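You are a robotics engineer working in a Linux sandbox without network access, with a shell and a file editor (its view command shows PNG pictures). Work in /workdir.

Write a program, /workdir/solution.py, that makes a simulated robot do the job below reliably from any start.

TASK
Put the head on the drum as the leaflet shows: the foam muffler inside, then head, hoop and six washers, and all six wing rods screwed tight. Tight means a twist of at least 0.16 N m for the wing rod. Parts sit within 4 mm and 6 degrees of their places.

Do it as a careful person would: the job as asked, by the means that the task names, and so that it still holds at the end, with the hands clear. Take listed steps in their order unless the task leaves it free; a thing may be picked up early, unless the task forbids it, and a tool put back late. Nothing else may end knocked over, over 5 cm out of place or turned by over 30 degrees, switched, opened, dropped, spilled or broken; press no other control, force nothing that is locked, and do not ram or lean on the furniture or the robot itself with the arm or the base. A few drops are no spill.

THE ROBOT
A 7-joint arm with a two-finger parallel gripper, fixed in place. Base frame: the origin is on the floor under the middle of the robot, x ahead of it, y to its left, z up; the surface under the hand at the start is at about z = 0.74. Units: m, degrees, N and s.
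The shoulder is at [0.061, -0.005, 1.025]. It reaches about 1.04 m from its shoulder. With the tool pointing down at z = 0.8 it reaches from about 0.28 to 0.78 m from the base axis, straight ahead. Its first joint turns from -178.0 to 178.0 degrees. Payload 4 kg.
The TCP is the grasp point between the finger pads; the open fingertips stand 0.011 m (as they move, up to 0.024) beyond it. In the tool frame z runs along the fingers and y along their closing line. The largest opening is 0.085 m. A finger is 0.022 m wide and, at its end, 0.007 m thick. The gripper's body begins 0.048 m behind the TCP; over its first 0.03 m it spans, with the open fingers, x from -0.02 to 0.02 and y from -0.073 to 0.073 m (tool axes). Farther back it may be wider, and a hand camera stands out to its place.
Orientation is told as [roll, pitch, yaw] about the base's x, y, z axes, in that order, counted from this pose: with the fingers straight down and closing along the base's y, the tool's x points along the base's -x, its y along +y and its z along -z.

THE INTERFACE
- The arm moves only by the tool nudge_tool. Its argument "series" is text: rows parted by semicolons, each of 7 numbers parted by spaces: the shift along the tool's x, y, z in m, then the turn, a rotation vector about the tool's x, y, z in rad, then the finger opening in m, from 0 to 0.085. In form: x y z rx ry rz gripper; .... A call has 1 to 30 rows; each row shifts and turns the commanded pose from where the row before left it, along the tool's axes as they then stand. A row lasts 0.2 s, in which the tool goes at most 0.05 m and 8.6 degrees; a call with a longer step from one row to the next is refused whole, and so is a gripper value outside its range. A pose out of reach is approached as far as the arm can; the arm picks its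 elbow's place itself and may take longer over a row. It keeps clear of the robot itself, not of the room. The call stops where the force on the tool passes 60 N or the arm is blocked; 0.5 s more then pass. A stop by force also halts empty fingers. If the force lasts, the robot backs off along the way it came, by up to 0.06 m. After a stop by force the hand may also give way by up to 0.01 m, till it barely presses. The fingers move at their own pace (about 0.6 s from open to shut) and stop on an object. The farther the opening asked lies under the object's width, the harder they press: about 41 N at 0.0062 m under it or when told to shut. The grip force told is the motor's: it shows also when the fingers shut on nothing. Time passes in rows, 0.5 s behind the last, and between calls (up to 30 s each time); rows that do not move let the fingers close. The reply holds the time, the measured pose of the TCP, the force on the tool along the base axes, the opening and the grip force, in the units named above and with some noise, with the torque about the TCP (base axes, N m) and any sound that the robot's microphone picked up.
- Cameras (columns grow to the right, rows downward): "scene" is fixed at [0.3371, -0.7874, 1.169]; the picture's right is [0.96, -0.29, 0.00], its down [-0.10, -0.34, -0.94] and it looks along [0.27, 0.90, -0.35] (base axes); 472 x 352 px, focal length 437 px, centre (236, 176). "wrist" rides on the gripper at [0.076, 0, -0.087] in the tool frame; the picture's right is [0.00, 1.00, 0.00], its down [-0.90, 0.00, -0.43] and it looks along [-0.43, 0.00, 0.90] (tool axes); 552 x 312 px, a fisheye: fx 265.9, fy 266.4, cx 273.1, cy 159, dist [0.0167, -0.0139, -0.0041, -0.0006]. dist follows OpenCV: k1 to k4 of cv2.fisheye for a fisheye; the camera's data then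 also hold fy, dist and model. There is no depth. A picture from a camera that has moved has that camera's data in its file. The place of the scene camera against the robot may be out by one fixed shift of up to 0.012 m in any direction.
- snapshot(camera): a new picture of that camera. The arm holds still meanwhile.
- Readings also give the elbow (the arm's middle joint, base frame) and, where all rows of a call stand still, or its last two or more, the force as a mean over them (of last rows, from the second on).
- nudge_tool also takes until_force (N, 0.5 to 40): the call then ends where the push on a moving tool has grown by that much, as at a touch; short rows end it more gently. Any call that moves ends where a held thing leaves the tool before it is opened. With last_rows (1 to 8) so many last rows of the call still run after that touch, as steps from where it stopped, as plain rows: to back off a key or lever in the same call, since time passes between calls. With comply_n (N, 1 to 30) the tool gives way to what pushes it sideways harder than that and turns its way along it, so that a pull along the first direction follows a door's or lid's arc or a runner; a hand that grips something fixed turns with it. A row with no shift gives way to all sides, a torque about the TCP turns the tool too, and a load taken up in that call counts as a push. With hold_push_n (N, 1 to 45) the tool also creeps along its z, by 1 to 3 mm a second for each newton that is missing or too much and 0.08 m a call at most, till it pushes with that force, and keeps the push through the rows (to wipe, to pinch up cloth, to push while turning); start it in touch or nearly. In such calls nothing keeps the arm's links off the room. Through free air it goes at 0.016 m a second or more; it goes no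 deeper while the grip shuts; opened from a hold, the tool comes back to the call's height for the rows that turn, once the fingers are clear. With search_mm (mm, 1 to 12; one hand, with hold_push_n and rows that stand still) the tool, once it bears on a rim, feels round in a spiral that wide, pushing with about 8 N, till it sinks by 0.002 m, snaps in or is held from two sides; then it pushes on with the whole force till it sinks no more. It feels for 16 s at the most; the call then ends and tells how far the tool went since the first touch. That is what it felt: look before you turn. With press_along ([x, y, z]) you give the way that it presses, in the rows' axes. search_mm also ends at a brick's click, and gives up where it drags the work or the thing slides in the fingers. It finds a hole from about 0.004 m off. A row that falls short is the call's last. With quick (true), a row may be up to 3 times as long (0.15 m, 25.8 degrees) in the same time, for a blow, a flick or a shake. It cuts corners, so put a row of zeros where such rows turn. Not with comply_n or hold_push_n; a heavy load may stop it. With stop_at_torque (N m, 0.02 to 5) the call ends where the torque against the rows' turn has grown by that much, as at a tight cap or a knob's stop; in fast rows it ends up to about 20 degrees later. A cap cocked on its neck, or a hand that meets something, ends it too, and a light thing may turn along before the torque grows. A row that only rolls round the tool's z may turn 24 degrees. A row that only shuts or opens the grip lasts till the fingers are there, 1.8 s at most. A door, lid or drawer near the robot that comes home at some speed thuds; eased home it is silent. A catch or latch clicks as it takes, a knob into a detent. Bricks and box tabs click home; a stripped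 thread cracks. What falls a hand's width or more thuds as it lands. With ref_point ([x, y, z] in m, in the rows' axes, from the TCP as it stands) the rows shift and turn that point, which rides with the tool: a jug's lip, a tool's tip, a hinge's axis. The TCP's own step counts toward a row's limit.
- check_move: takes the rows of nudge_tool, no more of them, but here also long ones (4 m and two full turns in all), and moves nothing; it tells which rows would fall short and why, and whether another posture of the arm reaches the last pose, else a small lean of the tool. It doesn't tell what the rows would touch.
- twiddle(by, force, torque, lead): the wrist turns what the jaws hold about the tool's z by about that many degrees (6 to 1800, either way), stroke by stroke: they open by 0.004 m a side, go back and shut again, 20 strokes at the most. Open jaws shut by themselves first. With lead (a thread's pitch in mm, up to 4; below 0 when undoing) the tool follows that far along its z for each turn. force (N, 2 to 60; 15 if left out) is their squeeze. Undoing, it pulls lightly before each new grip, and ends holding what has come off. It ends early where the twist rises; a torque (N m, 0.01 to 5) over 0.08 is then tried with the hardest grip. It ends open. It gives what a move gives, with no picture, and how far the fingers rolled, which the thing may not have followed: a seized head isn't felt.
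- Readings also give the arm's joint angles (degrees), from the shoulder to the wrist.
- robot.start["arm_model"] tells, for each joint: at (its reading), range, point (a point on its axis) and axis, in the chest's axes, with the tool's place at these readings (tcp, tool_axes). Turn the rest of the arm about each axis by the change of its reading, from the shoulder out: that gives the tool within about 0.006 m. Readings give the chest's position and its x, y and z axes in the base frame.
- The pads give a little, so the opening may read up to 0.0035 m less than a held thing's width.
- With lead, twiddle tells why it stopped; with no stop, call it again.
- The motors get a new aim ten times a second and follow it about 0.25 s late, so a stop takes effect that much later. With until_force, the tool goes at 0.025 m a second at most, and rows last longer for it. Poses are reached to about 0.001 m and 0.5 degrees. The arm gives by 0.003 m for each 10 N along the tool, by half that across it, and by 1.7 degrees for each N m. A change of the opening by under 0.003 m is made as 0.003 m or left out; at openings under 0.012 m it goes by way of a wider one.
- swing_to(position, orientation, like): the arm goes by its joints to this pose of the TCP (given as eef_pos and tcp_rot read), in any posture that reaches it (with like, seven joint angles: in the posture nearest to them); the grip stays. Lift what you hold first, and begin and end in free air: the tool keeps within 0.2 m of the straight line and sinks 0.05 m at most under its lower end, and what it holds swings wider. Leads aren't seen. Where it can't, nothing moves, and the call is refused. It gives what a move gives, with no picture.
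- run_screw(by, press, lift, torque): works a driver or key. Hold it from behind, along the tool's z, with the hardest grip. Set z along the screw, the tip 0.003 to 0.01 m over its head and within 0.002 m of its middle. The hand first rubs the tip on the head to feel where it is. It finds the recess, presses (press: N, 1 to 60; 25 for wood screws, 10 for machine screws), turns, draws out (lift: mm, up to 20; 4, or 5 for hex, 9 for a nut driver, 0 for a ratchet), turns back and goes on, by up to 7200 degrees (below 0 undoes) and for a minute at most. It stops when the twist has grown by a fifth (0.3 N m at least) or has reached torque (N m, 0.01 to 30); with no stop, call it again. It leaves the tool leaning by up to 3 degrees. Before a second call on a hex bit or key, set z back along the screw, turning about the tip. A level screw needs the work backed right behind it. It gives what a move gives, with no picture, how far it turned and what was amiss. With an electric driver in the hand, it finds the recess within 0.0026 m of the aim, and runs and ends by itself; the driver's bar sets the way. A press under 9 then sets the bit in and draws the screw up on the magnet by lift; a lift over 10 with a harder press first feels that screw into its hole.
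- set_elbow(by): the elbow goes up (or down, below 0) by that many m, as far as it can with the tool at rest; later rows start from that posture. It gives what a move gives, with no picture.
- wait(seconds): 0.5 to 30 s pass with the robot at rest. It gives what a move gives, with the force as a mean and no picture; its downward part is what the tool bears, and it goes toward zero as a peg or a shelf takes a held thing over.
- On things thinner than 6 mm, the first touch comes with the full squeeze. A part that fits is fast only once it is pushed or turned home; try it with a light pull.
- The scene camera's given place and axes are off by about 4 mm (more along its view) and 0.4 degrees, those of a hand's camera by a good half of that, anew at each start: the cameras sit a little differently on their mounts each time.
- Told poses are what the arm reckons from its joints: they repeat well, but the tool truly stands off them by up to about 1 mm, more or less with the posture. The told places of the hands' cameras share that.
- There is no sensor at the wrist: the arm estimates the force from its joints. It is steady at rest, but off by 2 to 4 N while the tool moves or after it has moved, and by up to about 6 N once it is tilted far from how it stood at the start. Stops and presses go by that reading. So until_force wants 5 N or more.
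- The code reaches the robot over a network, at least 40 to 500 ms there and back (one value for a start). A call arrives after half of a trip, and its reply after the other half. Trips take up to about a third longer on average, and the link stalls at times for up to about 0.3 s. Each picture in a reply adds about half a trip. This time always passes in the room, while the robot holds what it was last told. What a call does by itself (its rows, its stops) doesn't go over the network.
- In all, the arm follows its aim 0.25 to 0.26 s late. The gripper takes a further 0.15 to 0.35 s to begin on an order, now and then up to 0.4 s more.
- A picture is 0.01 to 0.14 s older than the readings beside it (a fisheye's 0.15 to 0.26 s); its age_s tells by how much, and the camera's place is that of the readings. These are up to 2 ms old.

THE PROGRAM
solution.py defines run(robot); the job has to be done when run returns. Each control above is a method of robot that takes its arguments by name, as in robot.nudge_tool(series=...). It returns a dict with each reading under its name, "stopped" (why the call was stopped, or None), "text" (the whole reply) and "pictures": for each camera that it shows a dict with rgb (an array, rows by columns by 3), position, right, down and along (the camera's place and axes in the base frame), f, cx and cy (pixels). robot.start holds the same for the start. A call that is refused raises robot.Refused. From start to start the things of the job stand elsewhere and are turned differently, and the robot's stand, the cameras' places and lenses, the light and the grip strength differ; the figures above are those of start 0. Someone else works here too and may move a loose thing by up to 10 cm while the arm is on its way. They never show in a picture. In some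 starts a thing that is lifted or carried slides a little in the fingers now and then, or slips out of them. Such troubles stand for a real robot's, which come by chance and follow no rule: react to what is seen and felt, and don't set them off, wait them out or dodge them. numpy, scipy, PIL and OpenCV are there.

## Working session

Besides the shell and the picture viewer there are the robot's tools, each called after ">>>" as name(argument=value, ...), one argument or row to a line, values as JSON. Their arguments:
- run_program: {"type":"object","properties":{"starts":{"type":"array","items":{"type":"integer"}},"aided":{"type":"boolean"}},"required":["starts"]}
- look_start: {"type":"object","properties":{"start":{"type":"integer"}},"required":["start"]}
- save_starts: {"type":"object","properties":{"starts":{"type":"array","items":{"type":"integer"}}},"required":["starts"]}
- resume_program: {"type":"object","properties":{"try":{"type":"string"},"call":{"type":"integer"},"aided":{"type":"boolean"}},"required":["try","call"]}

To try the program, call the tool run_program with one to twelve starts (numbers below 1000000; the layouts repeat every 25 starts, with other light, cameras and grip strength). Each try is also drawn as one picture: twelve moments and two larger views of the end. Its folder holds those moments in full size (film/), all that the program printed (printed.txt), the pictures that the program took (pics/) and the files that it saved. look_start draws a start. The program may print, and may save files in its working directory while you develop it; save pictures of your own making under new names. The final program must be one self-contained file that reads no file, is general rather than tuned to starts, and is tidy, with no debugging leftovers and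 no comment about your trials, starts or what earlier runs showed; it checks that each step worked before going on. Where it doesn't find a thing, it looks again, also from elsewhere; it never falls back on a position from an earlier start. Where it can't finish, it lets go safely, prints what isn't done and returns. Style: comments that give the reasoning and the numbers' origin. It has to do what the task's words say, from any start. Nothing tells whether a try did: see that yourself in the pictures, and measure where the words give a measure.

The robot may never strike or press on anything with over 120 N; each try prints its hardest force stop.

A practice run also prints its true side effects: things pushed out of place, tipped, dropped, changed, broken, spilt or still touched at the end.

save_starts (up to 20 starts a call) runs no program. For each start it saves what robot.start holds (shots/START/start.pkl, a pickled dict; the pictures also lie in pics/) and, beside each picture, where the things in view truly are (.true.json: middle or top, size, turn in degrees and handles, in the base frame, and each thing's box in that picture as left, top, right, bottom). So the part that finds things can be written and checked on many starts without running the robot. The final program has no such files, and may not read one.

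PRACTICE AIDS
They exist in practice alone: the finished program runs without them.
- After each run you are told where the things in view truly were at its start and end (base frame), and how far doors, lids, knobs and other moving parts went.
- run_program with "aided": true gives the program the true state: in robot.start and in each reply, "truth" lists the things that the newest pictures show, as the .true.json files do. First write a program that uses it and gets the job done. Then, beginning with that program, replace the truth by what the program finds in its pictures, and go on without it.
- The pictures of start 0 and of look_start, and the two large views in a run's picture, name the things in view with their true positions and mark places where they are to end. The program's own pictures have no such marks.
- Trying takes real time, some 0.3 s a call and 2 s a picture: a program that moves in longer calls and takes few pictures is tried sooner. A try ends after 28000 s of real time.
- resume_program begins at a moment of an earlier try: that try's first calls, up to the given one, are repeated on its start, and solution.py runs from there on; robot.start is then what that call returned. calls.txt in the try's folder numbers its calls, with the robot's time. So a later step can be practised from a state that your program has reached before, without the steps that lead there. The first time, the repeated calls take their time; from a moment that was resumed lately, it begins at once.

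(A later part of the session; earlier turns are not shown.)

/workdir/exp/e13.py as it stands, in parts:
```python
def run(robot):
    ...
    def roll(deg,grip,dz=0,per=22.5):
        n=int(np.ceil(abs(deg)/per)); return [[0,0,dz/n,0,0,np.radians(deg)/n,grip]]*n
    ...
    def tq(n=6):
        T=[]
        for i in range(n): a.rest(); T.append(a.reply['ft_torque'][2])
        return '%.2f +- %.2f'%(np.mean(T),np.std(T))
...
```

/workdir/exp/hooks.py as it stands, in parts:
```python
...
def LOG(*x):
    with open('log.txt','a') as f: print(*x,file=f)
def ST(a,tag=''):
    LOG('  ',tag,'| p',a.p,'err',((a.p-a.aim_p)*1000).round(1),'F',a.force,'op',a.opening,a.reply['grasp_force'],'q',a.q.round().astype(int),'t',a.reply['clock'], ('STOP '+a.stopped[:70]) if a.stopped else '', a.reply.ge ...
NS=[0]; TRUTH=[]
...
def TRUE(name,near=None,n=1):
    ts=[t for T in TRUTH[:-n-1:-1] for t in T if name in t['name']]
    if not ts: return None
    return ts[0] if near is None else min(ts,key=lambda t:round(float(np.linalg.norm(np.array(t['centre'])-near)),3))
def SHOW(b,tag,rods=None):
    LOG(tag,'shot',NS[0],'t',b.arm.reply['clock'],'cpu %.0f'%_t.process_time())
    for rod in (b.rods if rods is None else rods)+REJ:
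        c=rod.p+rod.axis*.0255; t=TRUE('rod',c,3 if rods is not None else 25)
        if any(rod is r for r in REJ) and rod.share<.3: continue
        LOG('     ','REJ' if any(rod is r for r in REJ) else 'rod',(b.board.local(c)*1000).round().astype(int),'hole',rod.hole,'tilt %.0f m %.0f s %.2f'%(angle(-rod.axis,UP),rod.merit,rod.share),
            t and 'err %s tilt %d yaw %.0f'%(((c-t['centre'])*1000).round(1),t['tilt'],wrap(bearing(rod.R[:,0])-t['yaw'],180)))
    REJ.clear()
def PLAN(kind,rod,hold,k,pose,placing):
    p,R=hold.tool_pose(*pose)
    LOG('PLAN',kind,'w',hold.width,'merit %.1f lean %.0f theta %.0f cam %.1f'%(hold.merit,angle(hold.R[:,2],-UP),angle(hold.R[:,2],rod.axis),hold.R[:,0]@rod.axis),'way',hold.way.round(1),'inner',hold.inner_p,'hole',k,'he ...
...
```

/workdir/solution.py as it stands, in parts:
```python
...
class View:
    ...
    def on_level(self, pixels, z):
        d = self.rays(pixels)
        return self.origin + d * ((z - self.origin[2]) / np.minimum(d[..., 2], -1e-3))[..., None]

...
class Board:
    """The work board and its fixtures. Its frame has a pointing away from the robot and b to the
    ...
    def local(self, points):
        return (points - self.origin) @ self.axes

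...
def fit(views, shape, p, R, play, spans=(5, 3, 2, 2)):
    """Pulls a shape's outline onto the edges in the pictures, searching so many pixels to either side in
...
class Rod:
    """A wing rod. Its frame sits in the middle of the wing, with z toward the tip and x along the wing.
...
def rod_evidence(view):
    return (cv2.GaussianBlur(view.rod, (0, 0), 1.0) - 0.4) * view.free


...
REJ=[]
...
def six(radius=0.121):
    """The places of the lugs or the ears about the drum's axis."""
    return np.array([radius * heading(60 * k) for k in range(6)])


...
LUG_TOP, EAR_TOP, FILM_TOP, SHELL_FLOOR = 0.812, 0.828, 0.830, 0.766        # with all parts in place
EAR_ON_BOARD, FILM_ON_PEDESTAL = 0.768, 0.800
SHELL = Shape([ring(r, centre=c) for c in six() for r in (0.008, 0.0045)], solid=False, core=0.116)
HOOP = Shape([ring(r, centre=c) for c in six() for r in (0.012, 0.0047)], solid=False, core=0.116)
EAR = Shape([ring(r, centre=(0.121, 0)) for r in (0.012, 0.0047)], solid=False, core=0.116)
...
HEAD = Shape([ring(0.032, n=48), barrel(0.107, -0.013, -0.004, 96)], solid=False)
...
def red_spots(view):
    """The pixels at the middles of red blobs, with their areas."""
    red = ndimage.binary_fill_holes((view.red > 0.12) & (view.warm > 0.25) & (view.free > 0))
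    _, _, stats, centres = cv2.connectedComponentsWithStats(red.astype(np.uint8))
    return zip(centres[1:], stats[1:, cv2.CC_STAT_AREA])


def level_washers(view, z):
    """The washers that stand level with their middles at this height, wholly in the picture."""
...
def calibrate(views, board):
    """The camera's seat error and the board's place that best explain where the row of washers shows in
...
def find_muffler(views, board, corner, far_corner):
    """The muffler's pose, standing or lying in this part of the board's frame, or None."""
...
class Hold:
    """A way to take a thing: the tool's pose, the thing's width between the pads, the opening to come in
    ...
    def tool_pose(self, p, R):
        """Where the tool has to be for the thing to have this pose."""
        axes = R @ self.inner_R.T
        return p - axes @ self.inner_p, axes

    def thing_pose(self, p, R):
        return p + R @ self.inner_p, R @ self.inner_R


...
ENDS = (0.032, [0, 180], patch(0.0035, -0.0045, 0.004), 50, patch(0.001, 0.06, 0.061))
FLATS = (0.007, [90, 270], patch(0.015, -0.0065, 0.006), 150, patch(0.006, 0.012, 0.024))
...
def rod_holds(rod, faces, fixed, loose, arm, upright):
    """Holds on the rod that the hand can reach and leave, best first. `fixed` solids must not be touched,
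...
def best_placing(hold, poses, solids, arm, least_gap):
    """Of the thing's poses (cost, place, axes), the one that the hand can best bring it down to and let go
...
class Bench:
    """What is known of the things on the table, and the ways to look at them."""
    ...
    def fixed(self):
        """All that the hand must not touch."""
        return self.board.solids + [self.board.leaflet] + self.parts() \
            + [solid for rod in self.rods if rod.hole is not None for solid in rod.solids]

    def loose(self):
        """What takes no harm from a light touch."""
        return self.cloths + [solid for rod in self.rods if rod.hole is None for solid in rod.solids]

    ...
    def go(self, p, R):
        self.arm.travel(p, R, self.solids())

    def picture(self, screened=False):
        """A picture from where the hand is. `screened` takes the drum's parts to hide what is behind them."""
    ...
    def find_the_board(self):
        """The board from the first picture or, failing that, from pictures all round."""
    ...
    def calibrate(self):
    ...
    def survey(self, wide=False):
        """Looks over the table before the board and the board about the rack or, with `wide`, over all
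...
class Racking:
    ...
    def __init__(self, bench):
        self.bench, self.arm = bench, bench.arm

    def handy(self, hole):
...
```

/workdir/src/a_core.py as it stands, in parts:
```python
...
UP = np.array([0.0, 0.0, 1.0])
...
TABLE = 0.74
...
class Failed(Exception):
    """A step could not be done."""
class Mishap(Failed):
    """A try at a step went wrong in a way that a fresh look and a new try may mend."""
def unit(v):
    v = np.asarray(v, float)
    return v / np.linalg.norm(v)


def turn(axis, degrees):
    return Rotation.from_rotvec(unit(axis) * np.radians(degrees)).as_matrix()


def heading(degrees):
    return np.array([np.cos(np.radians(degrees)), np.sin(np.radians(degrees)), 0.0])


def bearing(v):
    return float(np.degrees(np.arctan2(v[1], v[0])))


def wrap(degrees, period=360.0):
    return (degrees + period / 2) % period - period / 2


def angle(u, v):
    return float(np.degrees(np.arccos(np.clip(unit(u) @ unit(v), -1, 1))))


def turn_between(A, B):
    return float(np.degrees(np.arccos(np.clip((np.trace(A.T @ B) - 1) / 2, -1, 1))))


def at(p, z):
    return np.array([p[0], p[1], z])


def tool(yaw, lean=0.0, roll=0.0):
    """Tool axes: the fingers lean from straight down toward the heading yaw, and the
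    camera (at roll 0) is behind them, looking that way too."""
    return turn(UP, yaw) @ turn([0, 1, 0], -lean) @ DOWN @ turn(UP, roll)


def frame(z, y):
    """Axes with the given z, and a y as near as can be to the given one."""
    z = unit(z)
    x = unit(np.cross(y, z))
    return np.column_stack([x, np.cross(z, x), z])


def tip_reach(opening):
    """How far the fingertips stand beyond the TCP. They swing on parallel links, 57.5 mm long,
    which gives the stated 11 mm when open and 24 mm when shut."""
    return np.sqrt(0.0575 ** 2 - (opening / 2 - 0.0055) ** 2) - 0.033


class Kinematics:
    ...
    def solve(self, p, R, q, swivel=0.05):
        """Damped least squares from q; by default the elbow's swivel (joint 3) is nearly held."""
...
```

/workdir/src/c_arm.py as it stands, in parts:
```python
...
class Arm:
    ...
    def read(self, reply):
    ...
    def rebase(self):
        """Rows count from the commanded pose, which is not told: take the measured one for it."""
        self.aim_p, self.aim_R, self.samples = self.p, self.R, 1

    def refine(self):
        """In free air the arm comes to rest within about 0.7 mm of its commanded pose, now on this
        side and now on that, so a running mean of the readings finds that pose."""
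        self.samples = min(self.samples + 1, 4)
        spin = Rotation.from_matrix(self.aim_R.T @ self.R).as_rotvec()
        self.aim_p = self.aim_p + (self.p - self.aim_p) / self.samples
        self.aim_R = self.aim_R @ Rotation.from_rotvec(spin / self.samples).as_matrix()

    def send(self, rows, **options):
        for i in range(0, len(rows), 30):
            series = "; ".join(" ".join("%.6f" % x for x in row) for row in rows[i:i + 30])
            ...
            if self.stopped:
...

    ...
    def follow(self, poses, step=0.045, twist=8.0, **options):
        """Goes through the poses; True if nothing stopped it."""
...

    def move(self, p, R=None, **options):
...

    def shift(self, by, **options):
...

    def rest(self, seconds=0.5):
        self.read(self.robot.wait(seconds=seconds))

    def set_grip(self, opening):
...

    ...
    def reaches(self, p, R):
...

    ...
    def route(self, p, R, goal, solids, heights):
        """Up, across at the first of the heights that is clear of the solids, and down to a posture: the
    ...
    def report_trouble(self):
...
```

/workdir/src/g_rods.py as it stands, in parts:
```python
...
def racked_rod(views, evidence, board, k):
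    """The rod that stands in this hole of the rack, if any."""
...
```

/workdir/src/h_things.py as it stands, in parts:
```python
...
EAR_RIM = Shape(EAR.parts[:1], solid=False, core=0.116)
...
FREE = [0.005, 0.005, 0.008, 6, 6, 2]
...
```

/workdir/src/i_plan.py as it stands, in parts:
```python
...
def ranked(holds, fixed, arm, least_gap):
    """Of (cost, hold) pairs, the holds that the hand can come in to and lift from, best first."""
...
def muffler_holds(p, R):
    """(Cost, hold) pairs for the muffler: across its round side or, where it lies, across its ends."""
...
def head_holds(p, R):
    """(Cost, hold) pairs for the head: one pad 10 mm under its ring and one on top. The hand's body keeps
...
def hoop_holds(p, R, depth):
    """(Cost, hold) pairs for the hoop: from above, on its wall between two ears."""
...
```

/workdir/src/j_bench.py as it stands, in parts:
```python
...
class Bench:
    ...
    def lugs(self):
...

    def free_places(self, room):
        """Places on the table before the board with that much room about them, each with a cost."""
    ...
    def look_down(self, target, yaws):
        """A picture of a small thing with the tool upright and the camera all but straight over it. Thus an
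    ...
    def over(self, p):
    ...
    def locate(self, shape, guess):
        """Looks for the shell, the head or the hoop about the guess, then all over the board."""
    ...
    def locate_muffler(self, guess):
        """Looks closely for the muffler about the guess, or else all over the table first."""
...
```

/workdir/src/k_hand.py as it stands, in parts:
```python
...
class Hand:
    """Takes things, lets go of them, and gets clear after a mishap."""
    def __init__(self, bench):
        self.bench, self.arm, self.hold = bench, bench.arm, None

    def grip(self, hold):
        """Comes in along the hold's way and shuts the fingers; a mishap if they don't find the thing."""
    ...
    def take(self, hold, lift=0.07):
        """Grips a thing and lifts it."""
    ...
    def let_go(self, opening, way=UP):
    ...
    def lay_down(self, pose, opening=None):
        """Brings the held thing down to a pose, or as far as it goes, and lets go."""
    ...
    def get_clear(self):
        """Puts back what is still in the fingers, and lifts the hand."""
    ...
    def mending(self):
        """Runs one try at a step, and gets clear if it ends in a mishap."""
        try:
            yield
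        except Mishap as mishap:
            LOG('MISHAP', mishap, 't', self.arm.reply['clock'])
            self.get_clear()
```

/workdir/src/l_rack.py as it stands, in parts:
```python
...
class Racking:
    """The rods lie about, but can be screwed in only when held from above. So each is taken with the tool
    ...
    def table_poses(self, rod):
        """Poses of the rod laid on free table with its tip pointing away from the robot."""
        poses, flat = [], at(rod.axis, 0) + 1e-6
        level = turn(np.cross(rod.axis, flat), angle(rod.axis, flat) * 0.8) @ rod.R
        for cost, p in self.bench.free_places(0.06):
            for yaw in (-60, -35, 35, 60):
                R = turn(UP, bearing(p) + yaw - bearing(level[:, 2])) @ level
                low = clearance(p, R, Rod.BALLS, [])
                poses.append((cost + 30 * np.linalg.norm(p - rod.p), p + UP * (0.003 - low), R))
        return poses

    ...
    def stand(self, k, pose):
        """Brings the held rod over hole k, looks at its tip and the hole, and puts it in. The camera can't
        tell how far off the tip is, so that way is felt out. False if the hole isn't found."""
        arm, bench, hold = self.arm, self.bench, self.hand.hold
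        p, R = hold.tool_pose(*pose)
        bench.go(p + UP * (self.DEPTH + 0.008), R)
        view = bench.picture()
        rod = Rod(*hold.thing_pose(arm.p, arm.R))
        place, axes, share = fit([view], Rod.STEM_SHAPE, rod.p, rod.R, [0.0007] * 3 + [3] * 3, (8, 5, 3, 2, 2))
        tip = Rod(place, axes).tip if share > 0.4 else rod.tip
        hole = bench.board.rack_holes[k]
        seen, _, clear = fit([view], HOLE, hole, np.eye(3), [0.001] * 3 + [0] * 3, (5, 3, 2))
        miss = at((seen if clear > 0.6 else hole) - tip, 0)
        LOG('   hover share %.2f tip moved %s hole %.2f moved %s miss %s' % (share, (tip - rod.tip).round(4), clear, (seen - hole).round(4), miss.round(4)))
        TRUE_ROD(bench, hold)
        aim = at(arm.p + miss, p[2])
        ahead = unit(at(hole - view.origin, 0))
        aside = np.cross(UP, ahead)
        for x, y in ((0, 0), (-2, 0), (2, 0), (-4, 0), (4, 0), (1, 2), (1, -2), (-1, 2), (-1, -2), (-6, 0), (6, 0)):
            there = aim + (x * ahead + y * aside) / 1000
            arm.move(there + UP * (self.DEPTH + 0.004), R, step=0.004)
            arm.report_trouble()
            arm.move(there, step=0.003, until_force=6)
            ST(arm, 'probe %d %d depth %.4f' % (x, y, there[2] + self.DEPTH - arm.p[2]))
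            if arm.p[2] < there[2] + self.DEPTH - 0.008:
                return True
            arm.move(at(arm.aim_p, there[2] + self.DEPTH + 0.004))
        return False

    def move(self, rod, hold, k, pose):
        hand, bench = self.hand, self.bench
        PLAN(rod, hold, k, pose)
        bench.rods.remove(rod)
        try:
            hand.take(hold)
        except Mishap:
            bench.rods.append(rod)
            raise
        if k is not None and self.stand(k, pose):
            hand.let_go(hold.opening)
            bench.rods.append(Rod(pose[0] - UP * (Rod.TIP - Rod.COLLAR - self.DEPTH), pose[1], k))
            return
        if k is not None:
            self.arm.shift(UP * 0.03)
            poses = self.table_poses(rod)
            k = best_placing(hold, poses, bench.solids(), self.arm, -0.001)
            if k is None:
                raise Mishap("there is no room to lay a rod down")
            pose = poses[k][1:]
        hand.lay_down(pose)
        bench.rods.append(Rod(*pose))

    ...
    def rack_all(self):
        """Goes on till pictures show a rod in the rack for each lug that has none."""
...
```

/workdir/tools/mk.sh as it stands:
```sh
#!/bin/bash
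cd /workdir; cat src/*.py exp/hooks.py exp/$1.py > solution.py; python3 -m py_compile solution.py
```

```bash
cd /workdir; cat > src/m_parts.py <<'EOF'


# ---------------------------------------------------------------------------- muffler, head and hoop

class BigParts:
    """Each step looks at its part, ends if that is in place, and else moves it and looks again."""

    def __init__(self, hand, racking):
        self.hand, self.racking, self.bench, self.arm = hand, racking, hand.bench, hand.arm

    def off_centre(self, p):
        return at(p - self.bench.shell[0], 0)

    def muffler_in(self, guess):
        bench = self.bench
        for _ in range(8):
            with self.hand.mending():
                bench.locate_muffler(guess)
                p, R = bench.muffler
                # The ring leaves it 2.5 mm all round; standing on the ring, it would lean by 6 degrees.
                if np.linalg.norm(self.off_centre(p)) < 0.0035 and angle(R[:, 2], UP) < 4 \
                        and p[2] < SHELL_FLOOR + 0.034:
                    return
                guess = self.move_muffler(p, R)
                continue
            guess = at(self.hand.mishap_place, 0.785)
        raise Failed("the muffler is not in its ring")

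    def move_muffler(self, p, R):
        """Stands the muffler in its ring or, if no hold allows that, lays it on the table; tells where."""
        bench, arm = self.bench, self.arm
        bench.muffler = None
        solids = bench.solids()
        if angle(R[:, 2], UP) < 5:
            R = np.eye(3)
        holds = ranked(muffler_holds(p, R), solids, arm, 0.002)
        seat = at(bench.shell[0], SHELL_FLOOR + 0.0275)       # 3 mm too low, so that it surely touches
        standing = [(0, seat, frame(end * UP, heading(yaw))) for end in (1, -1) for yaw in range(0, 360, 15)]
        lying = [(cost, at(place, TABLE + 0.026), frame(heading(bearing(place) + yaw), side * UP + 1e-3))
                 for cost, place in bench.free_places(0.07) for yaw in (60, 120) for side in (1, -1)]
        for poses in (standing, lying):
            for hold in holds[:30]:
                if poses is lying:      # laid down as it was taken, only level and turned
                    level = turn(np.cross(R[:, 2], at(R[:, 2], 0) + 1e-6), angle(R[:, 2], at(R[:, 2], 0) + 1e-6)) @ R
                    poses[:] = [(cost, place, turn(UP, bearing(axes[:, 2]) - bearing(level[:, 2])) @ level)
                                for cost, place, axes in poses]
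                k = best_placing(hold, poses, solids, arm, 0.004)
                if k is not None:
                    LOG('PLAN muffler', 'stand' if poses is standing else 'lay', 'lean %.0f' % angle(hold.R[:, 2], -UP), hold.width)
                    self.hand.take(hold)
                    TRUE_HELD(bench, hold, 'muffler')
                    self.hand.lay_down(poses[k][1:])
                    return poses[k][1]
        raise Failed("the muffler can't be got at")

    def head_on(self):
        bench, guess = self.bench, self.bench.head[0]
        for _ in range(8):
            with self.hand.mending():
                p, R = bench.head = bench.locate(HEAD, guess)
                off = np.linalg.norm(self.off_centre(p))
                if off < 0.003 and p[2] < FILM_TOP + 0.003 and angle(R[:, 2], UP) < 2:
                    return
                if off < 0.05:
                    self.shove_head(p)
                elif not self.move_head(p, R):
                    self.racking.run(force=True)      # rods may lie where the hand has to go
                    continue
                guess = at(bench.shell[0], FILM_TOP)
                continue
            guess = at(self.hand.mishap_place, FILM_ON_PEDESTAL)
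        raise Failed("the head is not on the shell")

    def move_head(self, p, R):
        """Hooks the far side of the head's ring over the shell's rim, with the finger under its near side
        between two lugs, and draws that finger out. False if the head can't be got at."""
        bench, arm, hand = self.bench, self.arm, self.hand
        head, bench.head = bench.head, None
        solids = bench.solids()
        for hold in ranked(head_holds(p, R), solids, arm, 0.001)[:10]:
            poses = []
            for azimuth in bearing(bench.shell[1][:, 0]) + np.arange(30, 360, 60):
                ahead = heading(azimuth)
                level = frame(UP, np.cross(UP, ahead))
                poses.append((0, at(bench.shell[0], FILM_TOP + 0.013) + 0.003 * ahead,
                              turn(np.cross(UP, ahead), 7) @ level))
            k = best_placing(hold, poses, solids, arm, -0.006)
            if k is not None:
                break
        else:
            bench.head = head
            return False
        LOG('PLAN head az %.0f dip %.0f to %.0f' % (bearing(hold.R[:, 2]) - bench.board.yaw, 90 - angle(hold.R[:, 2], -UP), 30 + 60 * k))
        hand.take(hold, lift=0.13)
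        p, R = hold.tool_pose(*poses[k][1:])
        arm.move(arm.aim_p, turn_onto(hold.R[:, 2], at(hold.R[:, 2], 0)) @ hold.R, twist=4)
        bench.go(p + UP * 0.03, R)
        TRUE_HELD(bench, hold, 'head')
        back = -unit(at(R[:, 2], 0))
        arm.follow([(p, R), (p + 0.003 * back, R)], step=0.004)
        ST(arm, 'head down')
        arm.set_grip(0.026)
        arm.shift(-R[:, 2] * 0.03, step=0.004)
        hand.let_go(0.026, unit(UP + 0.4 * back))
        return True

    def shove_head(self, p):
        """Pushes a head that lies on the rim toward the middle, with both fingertips, till it drops on."""
        bench, arm = self.bench, self.arm
        inward = -unit(self.off_centre(p))
        arm.grip = 0.04
        for lean in (0, 15, 30):
            for side in (0, 180):
                R = turn(np.cross(p, UP), lean) @ tool(bearing(inward) + side)
                tip = at(bench.shell[0], 0.8215 + 0.011 * np.sin(np.radians(lean))) - 0.115 * inward
                end = tip - R[:, 2] * tip_reach(arm.grip)
                start = end - inward * (np.linalg.norm(self.off_centre(p)) + 0.012)
                if arm.reaches(start + UP * 0.04, R):
                    bench.go(start + UP * 0.04, R)
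                    arm.move(start, step=0.005, until_force=6)
                    arm.move(end, step=0.002, until_force=5)
                    ST(arm, 'shoved')
                    arm.follow([(arm.aim_p - 0.004 * inward, R), (arm.aim_p - 0.004 * inward + UP * 0.05, R)], step=0.01)
                    return
        raise Failed("the head's edge is out of reach")

    def hoop_miss(self, p, R):
        """The shell's pose turned to match the hoop's ears, and how far the worst ear is off its lug."""
        centre, axes = self.bench.shell
        axes = turn(UP, bearing(R[:, 0]) + wrap(bearing(axes[:, 0]) - bearing(R[:, 0]), 60))
        return axes, np.linalg.norm((p + six() @ R.T - centre - six() @ axes.T)[:, :2], axis=1).max()

    def hoop_on(self):
        bench, guess = self.bench, self.bench.hoop[0]
        for attempt in range(8):
            with self.hand.mending():
                p, R = bench.hoop = bench.locate(HOOP, guess)
                axes, miss = self.hoop_miss(p, R)
                LOG('hoop miss %.1f' % (miss * 1000))
                seated = abs(p[2] - EAR_TOP) < 0.003 and angle(R[:, 2], UP) < 1.5 and miss < 0.012
                # The lugs' countersinks take up 3 mm; less is asked for at first.
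                if seated and miss < (0.0016 if attempt < 4 else 0.0028):
                    bench.hoop = p, axes @ axes.T @ turn(UP, bearing(R[:, 0]) - wrap(bearing(R[:, 0]) - bearing(bench.shell[1][:, 0]), 360) + wrap(bearing(R[:, 0]) - bearing(bench.shell[1][:, 0]), 60))
                    return
                if seated:
                    self.slide_hoop(p, R, axes)
                else:
                    self.move_hoop(p, R)
                guess = at(bench.shell[0], EAR_TOP)
                continue
            guess = at(self.hand.mishap_place, EAR_ON_BOARD)
        raise Failed("the hoop is not on the head")

    def move_hoop(self, p, R):
        """Hooks the hoop's far side over the head's ring, draws it back and lowers the near side."""
        bench, arm, hand = self.bench, self.arm, self.hand
        bench.hoop = None
        solids = bench.solids()
        # On the drum, the head's film lets the inner finger in by only 14 mm.
        depth = 0.016 if p[2] < 0.8 else 0.012
        centre, axes = bench.shell
        poses = [(0, at(centre, EAR_TOP + 0.008), axes @ turn(UP, 60 * k)) for k in range(6)]
        for hold in ranked(hoop_holds(p, R, depth), solids, arm, -0.001):
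            k = best_placing(hold, poses, solids, arm, -0.001)
            if k is not None:
                break
        else:
            raise Failed("the hoop can't be got at")
        hand.take(hold, lift=0.14)
        bench.go(*hold.tool_pose(poses[k][1] + UP * 0.06, poses[k][2]))
        # It droops in the fingers by 2 or 3 degrees; the ears near the camera show just how it hangs.
        view = bench.picture()
        p, R = hold.thing_pose(arm.p, arm.R)
        wall = arm.p + arm.R[:, 2] * tip_reach(hold.width)
        ahead = unit(at(p - wall, 0))
        droop = turn(np.cross(UP, ahead), 2.5)
        p, R = wall + droop @ (p - wall), droop @ R
        hold.seat(arm.p, arm.R, p, R)
        TRUE_HELD(bench, hold, 'hoop', False)
        *seen, share = fit([view], HOOP, p, R, [0.001, 0.001, 0.003, 2, 2, 2], (8, 5, 3, 2, 2))
        if share > 0.5:
            hold.seat(arm.p, arm.R, *seen)
        LOG('   in hand share %.2f' % share)
        TRUE_HELD(bench, hold, 'hoop', False)
        p, R = hold.tool_pose(at(centre, EAR_TOP + 0.0055), turn(np.cross(UP, ahead), 3) @ poses[k][2])
        arm.move(p + 0.003 * ahead + UP * 0.014, R, step=0.015, twist=4)
        arm.refine()
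        arm.follow([(p + 0.003 * ahead, R), (p - 0.0025 * ahead, R)], step=0.003)
        arm.shift(-UP * 0.015, step=0.002, until_force=5)
        ST(arm, 'hoop down')
        arm.move(at(p, arm.p[2] + 0.0005), step=0.002)
        hand.let_go(0.016)

    def slide_hoop(self, p, R, axes):
        """Slides and turns a seated hoop till its ears are over the lugs."""
        bench, arm, hand = self.bench, self.arm, self.hand
        bench.hoop = None
        hold, = ranked(hoop_holds(p, R, 0.01), bench.solids(), arm, -0.001)[:1]
        bench.hoop = p, R
        hand.grip(hold)
        arm.move(*hold.tool_pose(at(bench.shell[0], p[2]), axes), step=0.001, twist=1)
        hand.let_go(0.016)

    def draw_drum(self):
        """Draws the drum toward the shoulder by a lug, till the tool can stand upright over every lug."""
        bench, arm = self.bench, self.arm
        for _ in range(4):
            with self.hand.mending():
                centre = bench.shell[0]
                inward = unit(at(arm.kin.points[1] - centre, 0))
                far = max(bench.lugs(), key=lambda lug: -lug @ inward)
                need = next(d for d in np.arange(0, 0.3, 0.005)
                            if arm.reaches(at(far + d * inward, 0.925), tool(bearing(far) + 180)))
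                LOG('draw need', need)
                if need == 0:
                    return
                outward = unit(max(bench.lugs(), key=lambda lug: lug @ inward) - centre)
                R = tool(bearing(-outward), 10, 180)
                p = at(centre + 0.123 * outward, 0.792) - R[:, 2] * tip_reach(0.016)
                self.hand.grip(Hold(p, R, 0.016, 0.036, -R[:, 2], p, R, np.zeros((0, 4))))
                self.hand.hold = None       # it is not to be lifted, whatever happens
                # The drum takes about 8 N to slide, and so lags 4 mm behind the tool.
                arm.shift(inward * (need + 0.008), step=0.01)
                ST(arm, 'drawn')
                arm.shift(-inward * 0.003)
                self.hand.let_go(0.03, -R[:, 2])
                bench.shell = centre + inward * need, bench.shell[1]
                bench.head = at(bench.shell[0], FILM_TOP), np.eye(3)
            bench.shell = bench.locate(SHELL, bench.shell[0])
            bench.head = at(bench.shell[0], FILM_TOP), np.eye(3)
        raise Failed("the far lugs are out of reach")

    def push_drum_to(self, home):
        """Pushes the drum from inside the hoop's far wall, so that it trails straight behind the fingers."""
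        bench, arm = self.bench, self.arm
        centre = bench.shell[0]
        if np.linalg.norm(home - centre) < 0.01:
            return
        ahead = unit(at(home - centre, 0))
        arm.set_grip(0)
        for lean in (10, 15, 20, 25, 30):
            for side in (90, -90):
                R = tool(bearing(ahead), lean, side)
                # The shut fingertips are 14 mm thick, and go 3 mm over the film.
                tip = UP * (FILM_TOP + 0.003 + 0.007 * np.sin(np.radians(lean))) - R[:, 2] * tip_reach(0)
                start, end = at(centre, 0) + 0.085 * ahead + tip, at(home, 0) + 0.099 * ahead + tip
                if arm.reaches(end + UP * 0.05, R) and arm.reaches(end, R):
                    bench.go(start + UP * 0.04, R)
                    arm.move(start, step=0.005, until_force=6)
                    arm.move(end, step=0.008)
                    ST(arm, 'pushed')
                    arm.follow([(end - 0.012 * ahead, R), (end - 0.012 * ahead + UP * 0.07, R)], step=0.012)
                    return
EOF
cat > src/n_fasten.py <<'EOF'


# ---------------------------------------------------------------------------- washers and rods

class Fastening:
    WASHER_ON_STRIP, WASHER_ON_EAR = Board.STRIP_TOP + 0.0045, EAR_TOP + 0.0045      # heights of its middle
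    THREAD = 0.809      # where a rod's tip meets the thread; six turns of 1 mm later it is tight
    WIDE = 0.042        # the opening in which the fingers pass round a wing

    def __init__(self, hand, racking):
        self.hand, self.racking, self.bench, self.arm = hand, racking, hand.bench, hand.arm
        self.seats = list(range(6))         # of the strip, where a washer may still be

    def inspect(self, k):
        """Looks at ear k; gives its place, and that of the washer on it, if any."""
        bench = self.bench
        centre, axes = bench.hoop
        axes = axes @ turn(UP, 60 * k)
        outward = bearing(axes[:, 0])
        for _ in range(3):
            view = bench.look_down(centre + 0.121 * axes[:, 0], (outward, outward + 180))
            red = [view.on_level(pixel, self.WASHER_ON_EAR) for pixel, area in red_spots(view) if area > 60]
            red = [p for p in red if np.linalg.norm(p - centre - 0.121 * axes[:, 0]) < 0.018]
            p, _, share = fit([view], EAR_RIM if red else EAR, centre, axes, [0.003, 0.003, 0, 0, 0, 0], (6, 4, 2, 2))
            ear = p + 0.121 * axes[:, 0]
            level = [w for w in level_washers(view, self.WASHER_ON_EAR) if np.linalg.norm(w - ear) < 0.012]
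            EARLOG(bench, k, ear, share, red, level)
            if share > 0.5:
                return ear, (level + red + [None])[0], bool(level)
            centre, axes = bench.hoop = bench.locate(HOOP, centre)
            axes = turn(UP, outward + wrap(bearing(axes[:, 0]) - outward, 60))
            bench.hoop = centre, axes @ turn(UP, -60 * k)
        raise Failed("an ear of the hoop is not in sight")

    def washer_hold(self, p, yaws):
        """The fingertips stop 2.5 mm over what the washer stands on."""
        tcp = p + UP * (tip_reach(0.016) - 0.002)
        holds = [(0, Hold(tcp, tool(yaw), 0.016, 0.03, UP, p, tool(yaw), np.array([[0, 0, 0, 0.011]]), 0.012))
                 for yaw in yaws]
        bench = self.bench
        return (ranked(holds, bench.solids(), self.arm, 0.0) + [None])[0]

    def next_washer(self):
        """A hold on the next washer of the strip."""
        bench = self.bench
        while self.seats:
            seat = at(bench.board.washer_seats[self.seats[0]], self.WASHER_ON_STRIP)
            yaws = bearing(seat) + 180 + np.arange(-90, 91, 30)
            view = bench.look_down(seat, yaws)
            for p in level_washers(view, seat[2]):
                if np.linalg.norm(p - seat) < 0.006:
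                    WASHLOG(p)
                    return self.washer_hold(p, [bearing(-self.arm.aim_R[:, 0])]) or self.washer_hold(p, yaws)
            self.seats.pop(0)
        raise Failed("a washer is missing")

    def washer_on(self, k):
        """Sees to it that a washer sits in ear k, and notes just where."""
        bench, arm, hand = self.bench, self.arm, self.hand
        for _ in range(6):
            with hand.mending():
                bench.washers.pop(k, None)
                ear, washer, level = self.inspect(k)
                if level and np.linalg.norm((washer - ear)[:2]) < 0.0015:
                    bench.washers[k] = washer
                    return
                outward = bearing(ear - bench.hoop[0])
                R = min((tool(outward), tool(outward + 180)), key=lambda R: turn_between(R, arm.aim_R))
                if washer is None:
                    hand.take(self.next_washer(), lift=0.05)
                    self.seats.pop(0)
                else:
                    hand.take(self.washer_hold(washer + UP * 0.002, [bearing(-R[:, 0])]), lift=0.05)
                p, R = hand.hold.tool_pose(at(ear, self.WASHER_ON_EAR), R)
                bench.go(p + UP * 0.02, R)
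                arm.move(p + UP * 0.007, step=0.005)
                arm.refine()
                TRUE_HELD(bench, hand.hold, 'washer')
                arm.move(p - UP * 0.001, step=0.002, until_force=5)
                ST(arm, 'washer down %s' % ((arm.p - p) * 1000).round(1))
                hand.let_go(0.026)
        raise Failed("a washer doesn't sit in its ear")

    def next_rod(self):
        """Looks at the racked rod nearest to the drum; if it is gone, all rods are sought and racked anew."""
        bench = self.bench
        for _ in range(4):
            racked = [rod for rod in bench.rods if rod.hole is not None]
            if racked:
                old = min(racked, key=lambda rod: rod.hole)
                wing = bearing(old.R[:, 0])
                view = bench.look_down(old.p, (wing, wing + 180))
                rod = racked_rod([view], [rod_evidence(view)], bench.board, old.hole)
                bench.rods.remove(old)
                if rod is not None:
                    SHOW(bench, 'next rod', [rod])
                    return rod
            self.racking.rack_all()
        raise Failed("a rod is missing")

    def insert(self, k):
        """Takes a rod from the rack and puts it through washer k into the lug."""
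        bench, arm, hand = self.bench, self.arm, self.hand
        rod = self.next_rod()
        solids, seat = bench.solids(), bench.washers[k]
        place = at(seat, self.THREAD + Rod.TIP)
        poses = [(0, place, frame(-UP, heading(bearing(seat) + yaw))) for yaw in range(0, 360, 15)]
        for hold in islice(rod_holds(rod, (FLATS, ENDS), bench.fixed(), bench.loose(), arm, True), 12):
            i = best_placing(hold, poses, solids, arm, 0.002)
            if i is not None:
                break
        else:
            raise Failed("a rod in the rack can't be got at")
        PLAN(rod, hold, k, poses[i][1:])
        try:
            hand.take(hold, lift=0.055)
        except Mishap:
            bench.rods.append(rod)
            raise
        p, R = hold.tool_pose(*poses[i][1:])
        bench.go(p + UP * 0.036, R)
        view = bench.picture()
        held = Rod(*hold.thing_pose(arm.p, arm.R))
        *seen, share = fit([view], Rod.STEM_SHAPE, held.p, held.R, [0.0007] * 3 + [3] * 3, (8, 5, 3, 2, 2))
        LOG('   hover share %.2f tip moved %s' % (share, ((Rod(*seen).tip - held.tip) * 1000).round(1)))
        TRUE_ROD(bench, hold)
        arm.refine()
        arm.move(p - UP * 0.004, step=0.003, until_force=6)
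        ST(arm, 'rod down %s' % ((arm.p - p) * 1000).round(1))
        if arm.p[2] > p[2] + 0.008:
            arm.move(p + UP * 0.04, step=0.005)
            raise Mishap("a rod didn't go into its lug")
        arm.set_grip(self.WIDE)
        hand.hold, arm.load = None, np.zeros((0, 4))
        bench.screwed[k] = Rod(place, poses[i][2], k)

    def twist(self):
        """The torque about the upright, as a mean at rest."""
        self.arm.rest(1.0)
        return self.arm.reply["ft_torque"][2]

    def screw(self, k):
        """Turns rod k by half turns, taking its wing by the flats, till it is tight. True if it is."""
        bench, arm = self.bench, self.arm
        rod = bench.screwed[k]
        middle = bearing(rod.p) + 180       # of the strokes; there the last joint is in the middle of its range
        yaw = middle + wrap(bearing(rod.R[:, 0]) - middle, 180)
        p = rod.p + UP * (tip_reach(0.007) - 0.006)
        arm.grip = self.WIDE
        if np.linalg.norm(arm.p - p) > 0.004 or angle(arm.R[:, 2], -UP) > 2:
            arm.shift(UP * 0.035, step=0.012)
            del bench.screwed[k]
            bench.go(p + UP * 0.035, tool(middle))
            bench.screwed[k] = rod
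            arm.move(p, step=0.008, until_force=9)
            arm.report_trouble()
        tight = False
        for stroke in range(20):
            arm.roll(wrap(bearing(-arm.aim_R[:, 0]) - middle) - (yaw - middle))
            arm.refine(at_most=2)
            arm.move(p, tool(yaw))
            arm.set_grip(0)
            if abs(arm.opening - 0.007) > 0.003:
                ST(arm, 'no wing')
                break
            arm.roll(yaw - middle + 90, 0.0005, stop_at_torque=0.45)
            turned = yaw - middle - wrap(bearing(-arm.aim_R[:, 0]) - middle)
            p = p - UP * 0.001 * turned / 360
            ST(arm, 'stroke %d turned %.0f off %s' % (stroke, turned, ((arm.p - p) * 1000).round(1))) if arm.stopped or stroke % 4 == 0 else 0
            loaded = self.twist() if arm.stopped else None
            wing = yaw - turned
            bench.screwed[k] = Rod(at(rod.p, p[2] + 0.006 - tip_reach(0.007)), frame(-UP, heading(wing + 90)), k)
            arm.set_grip(self.WIDE)
            # The reading has an offset, which shows once the fingers are open. Twice what is asked is sure.
            tight = loaded is not None and abs(loaded - self.twist()) > 0.32
            LOG('      twist', loaded, arm.reply["ft_torque"][2]) if loaded is not None else 0
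            if tight:
                break
            yaw = middle + 90 if turned > yaw - middle + 85 else wing
        arm.shift(UP * 0.035, step=0.012)
        return tight

    def rod_in(self, k):
        for _ in range(5):
            with self.hand.mending():
                if k not in self.bench.screwed:
                    self.washer_on(k)
                    self.insert(k)
                if self.screw(k):
                    return
        raise Failed("a rod is not tight")
EOF
cat > exp/j1.py <<'EOF'
def run(robot):
    import traceback
    b=Bench(robot); hand=Hand(b); racking=Racking(hand); big=BigParts(hand,racking); fast=Fastening(hand,racking)
    def step(n): LOG('=====',n,'t',b.arm.reply['clock'],'cpu %.0f'%_t.process_time())
    try:
        b.find_the_board(); b.calibrate(); views=b.survey()
        pose=find_muffler(views,b.board,(-0.36,-0.4),(0.0,0.4))
        b.shell=b.locate(SHELL,b.shell[0]); home=b.shell[0]
        step('muffler'); big.muffler_in(pose and pose[0])
        step('head'); big.head_on()
        step('rack'); LOG('racked',racking.rack_all())
        step('draw'); b.shell=b.locate(SHELL,b.shell[0]); big.draw_drum()
        step('hoop'); big.hoop_on()
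        step('washers')
        for k in range(6): fast.washer_on(k)
        for k in (3,0,2,5,1,4): step('rod %d'%k); fast.rod_in(k)
        step('check')
        for k in (3,0,2,5,1,4): fast.rod_in(k)
        step('home'); big.push_drum_to(home); b.over(at(home,.83))
        step('DONE')
    except Exception: LOG(traceback.format_exc()); step('FAILED')
EOF
python3 - <<'EOF'
def sub(f,a,b):
    s=open(f).read(); assert s.count(a)==1,(f,a,s.count(a)); open(f,'w').write(s.replace(a,b))
def cut(f,a,b,new):
    s=open(f).read(); i=s.index(a); j=len(s) if b is None else s.index(b,i); open(f,'w').write(s[:i]+new+s[j:])
sub('src/a_core.py','def turn_between(','''def turn_onto(u, v):
    """The least turn that takes one direction to the other."""
    return turn(np.cross(u, v) + 1e-9, angle(u, v))


def turn_between(''')
f='src/c_arm.py'
sub(f,'def refine(self):','def refine(self, at_most=4):')
sub(f,'min(self.samples + 1, 4)','min(self.samples + 1, at_most)')
sub(f,'    def rest(self','''    def roll(self, degrees, advance=0.0, **options):
        """Turns about the tool's z, as fast as rows may, and goes so far along it."""
        n = int(abs(degrees) / 23) + 1
        self.send([[0, 0, advance / n, 0, 0, np.radians(degrees) / n, self.grip]] * n, **options)
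        self.aim_p, self.aim_R = self.aim_p + advance * self.aim_R[:, 2], self.aim_R @ turn(UP, degrees)
        if self.stopped:
            self.rebase()

    def rest(self''')
f='src/k_hand.py'
sub(f,"            self.get_clear()","            self.mishap_place = self.hold.thing_pose(self.arm.p, self.arm.R)[0] if self.hold else self.arm.p\n            self.get_clear()")
sub(f,"self.bench, self.arm, self.hold = bench, bench.arm, None","self.bench, self.arm = bench, bench.arm\n        self.hold = self.mishap_place = None")
f='src/l_rack.py'
sub(f,"level = turn(np.cross(rod.axis, flat), angle(rod.axis, flat) * 0.8) @ rod.R","level = turn_onto(rod.axis, 0.8 * unit(flat) + 0.2 * rod.axis) @ rod.R")
f='src/m_parts.py'
cut(f,'        lying = [(cost','                k = best_placing','''        level = turn_onto(R[:, 2], at(R[:, 2], 0) + 1e-6) @ R
        lying = [(cost, at(place, TABLE + 0.026), turn(UP, bearing(place) + yaw - bearing(level[:, 2])) @ level)
                 for cost, place in bench.free_places(0.07) for yaw in (60, 120, 240, 300)]
        for poses in (standing, lying):
            for hold in holds[:30]:
''')
cut(f,'                    bench.hoop = p, axes @ axes.T','                    return\n                if seated:','''                    shell = bearing(bench.shell[1][:, 0])
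                    bench.hoop = p, turn(UP, shell + wrap(bearing(R[:, 0]) - shell, 60))
''')
cut('exp/hooks.py','def PLAN(',None,'''REJ=[]
def REJECT(rod,ok):
    if not ok: REJ.append(rod)
def PLAN(rod,hold,k,pose):
    p,R=hold.tool_pose(*pose)
    LOG('PLAN w',hold.width,'lean %.0f theta %.0f cam %.1f'%(angle(hold.R[:,2],-UP),angle(hold.R[:,2],rod.axis),hold.R[:,0]@rod.axis),'way',hold.way.round(1),'inner',hold.inner_p,'hole',k,'heading %.0f'%(bearing(R[:,2])),'crowded'*int(hold.crowded),'cpu %.0f'%_t.process_time())
def TRUE_ROD(b,hold):
    rod=Rod(*hold.thing_pose(b.arm.p,b.arm.R)); c=rod.p+rod.axis*.0255; t=TRUE('rod',c)
    if t: LOG('      in hand shot',NS[0],'true-model',((t['centre']-c)*1000).round(1),'tilt %d/%.0f'%(t['tilt'],angle(-rod.axis,UP)))
MID=dict(head=-.0065,hoop=.001,muffler=0,washer=-.0015,shell=-.021)
def CMP(name,p,R,n=1,period=60):
    c=p+MID[name]*(R[:,2] if name!='washer' else UP); t=TRUE(name,c,n)
    return t and 'true-model %s tilt %s/%.1f yaw %.1f'%(((t['centre']-c)*1000).round(1),t.get('tilt'),angle(R[:,2],UP),wrap(t.get('yaw',0)+90-bearing(R[:,0]),period))
def TRUE_HELD(b,hold,name,snap=True):
    if 'truth' not in b.robot.start: return
    if snap: b.picture()
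    LOG('      in hand shot',NS[0],name,CMP(name,*hold.thing_pose(b.arm.p,b.arm.R)))
def ROUND(b,shape,pose,views):
    name={SHELL:'shell',HOOP:'hoop',HEAD:'head'}[shape]
    p,R,share=fit(views,shape,*pose,FREE,(4,3,2,2))
    LOG('  located',name,'shot',NS[0],b.board.local(pose[0]),CMP(name,*pose,2),'| free %.2f'%share,((p-pose[0])*1000).round(1),'tilt %.1f'%angle(R[:,2],UP))
def MUFF(b,pose): LOG('  muffler shot',NS[0],b.board.local(pose[0]),'off centre',((pose[0]-b.shell[0])*1000).round(1),CMP('muffler',*pose,3))
def EARLOG(b,k,ear,share,red,level):
    t=TRUE('hoop'); e=None
    if t: e=min(np.array(t['centre'])+six()@turn(UP,t['yaw']+90).T,key=lambda e:np.linalg.norm(e-ear))
    w=TRUE('washer',ear)
    LOG('  ear',k,'shot',NS[0],'share %.2f'%share,'true-model',t and ((e-ear)*1000).round(1)[:2],'red',len(red),'washer-ear',[((w-ear)*1000).round(1)[:2] for w in level],w and np.linalg.norm(w['centre']-ear)<.03 and ('true',((w['centre']-ear)*1000).round(1),w['tilt']))
def WASHLOG(p): LOG('  washer shot',NS[0],CMP('washer',p,np.eye(3)))
def ROWS(a,route,end):
    q=a.kin.solve(*route[0][-1],end,1)
    if q is not None and np.abs(q-a.q).max()>30: LOG('   rows gave',a.q.round(),'plan',q.round())
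M_=[0,0]
def MARK(a): M_[:]=a.reply['clock'],a.q
def SWUNG(a,end): LOG("   SWING %s -> %s %.0fs rows would give %s" % (M_[1].round(), a.q.round(), a.reply['clock'] - M_[0], end if end is None else end.round()))
''')
EOF
tools/mk.sh j1; python3 -m pyflakes solution.py 2>/dev/null | head
```

```text
(no output)
```

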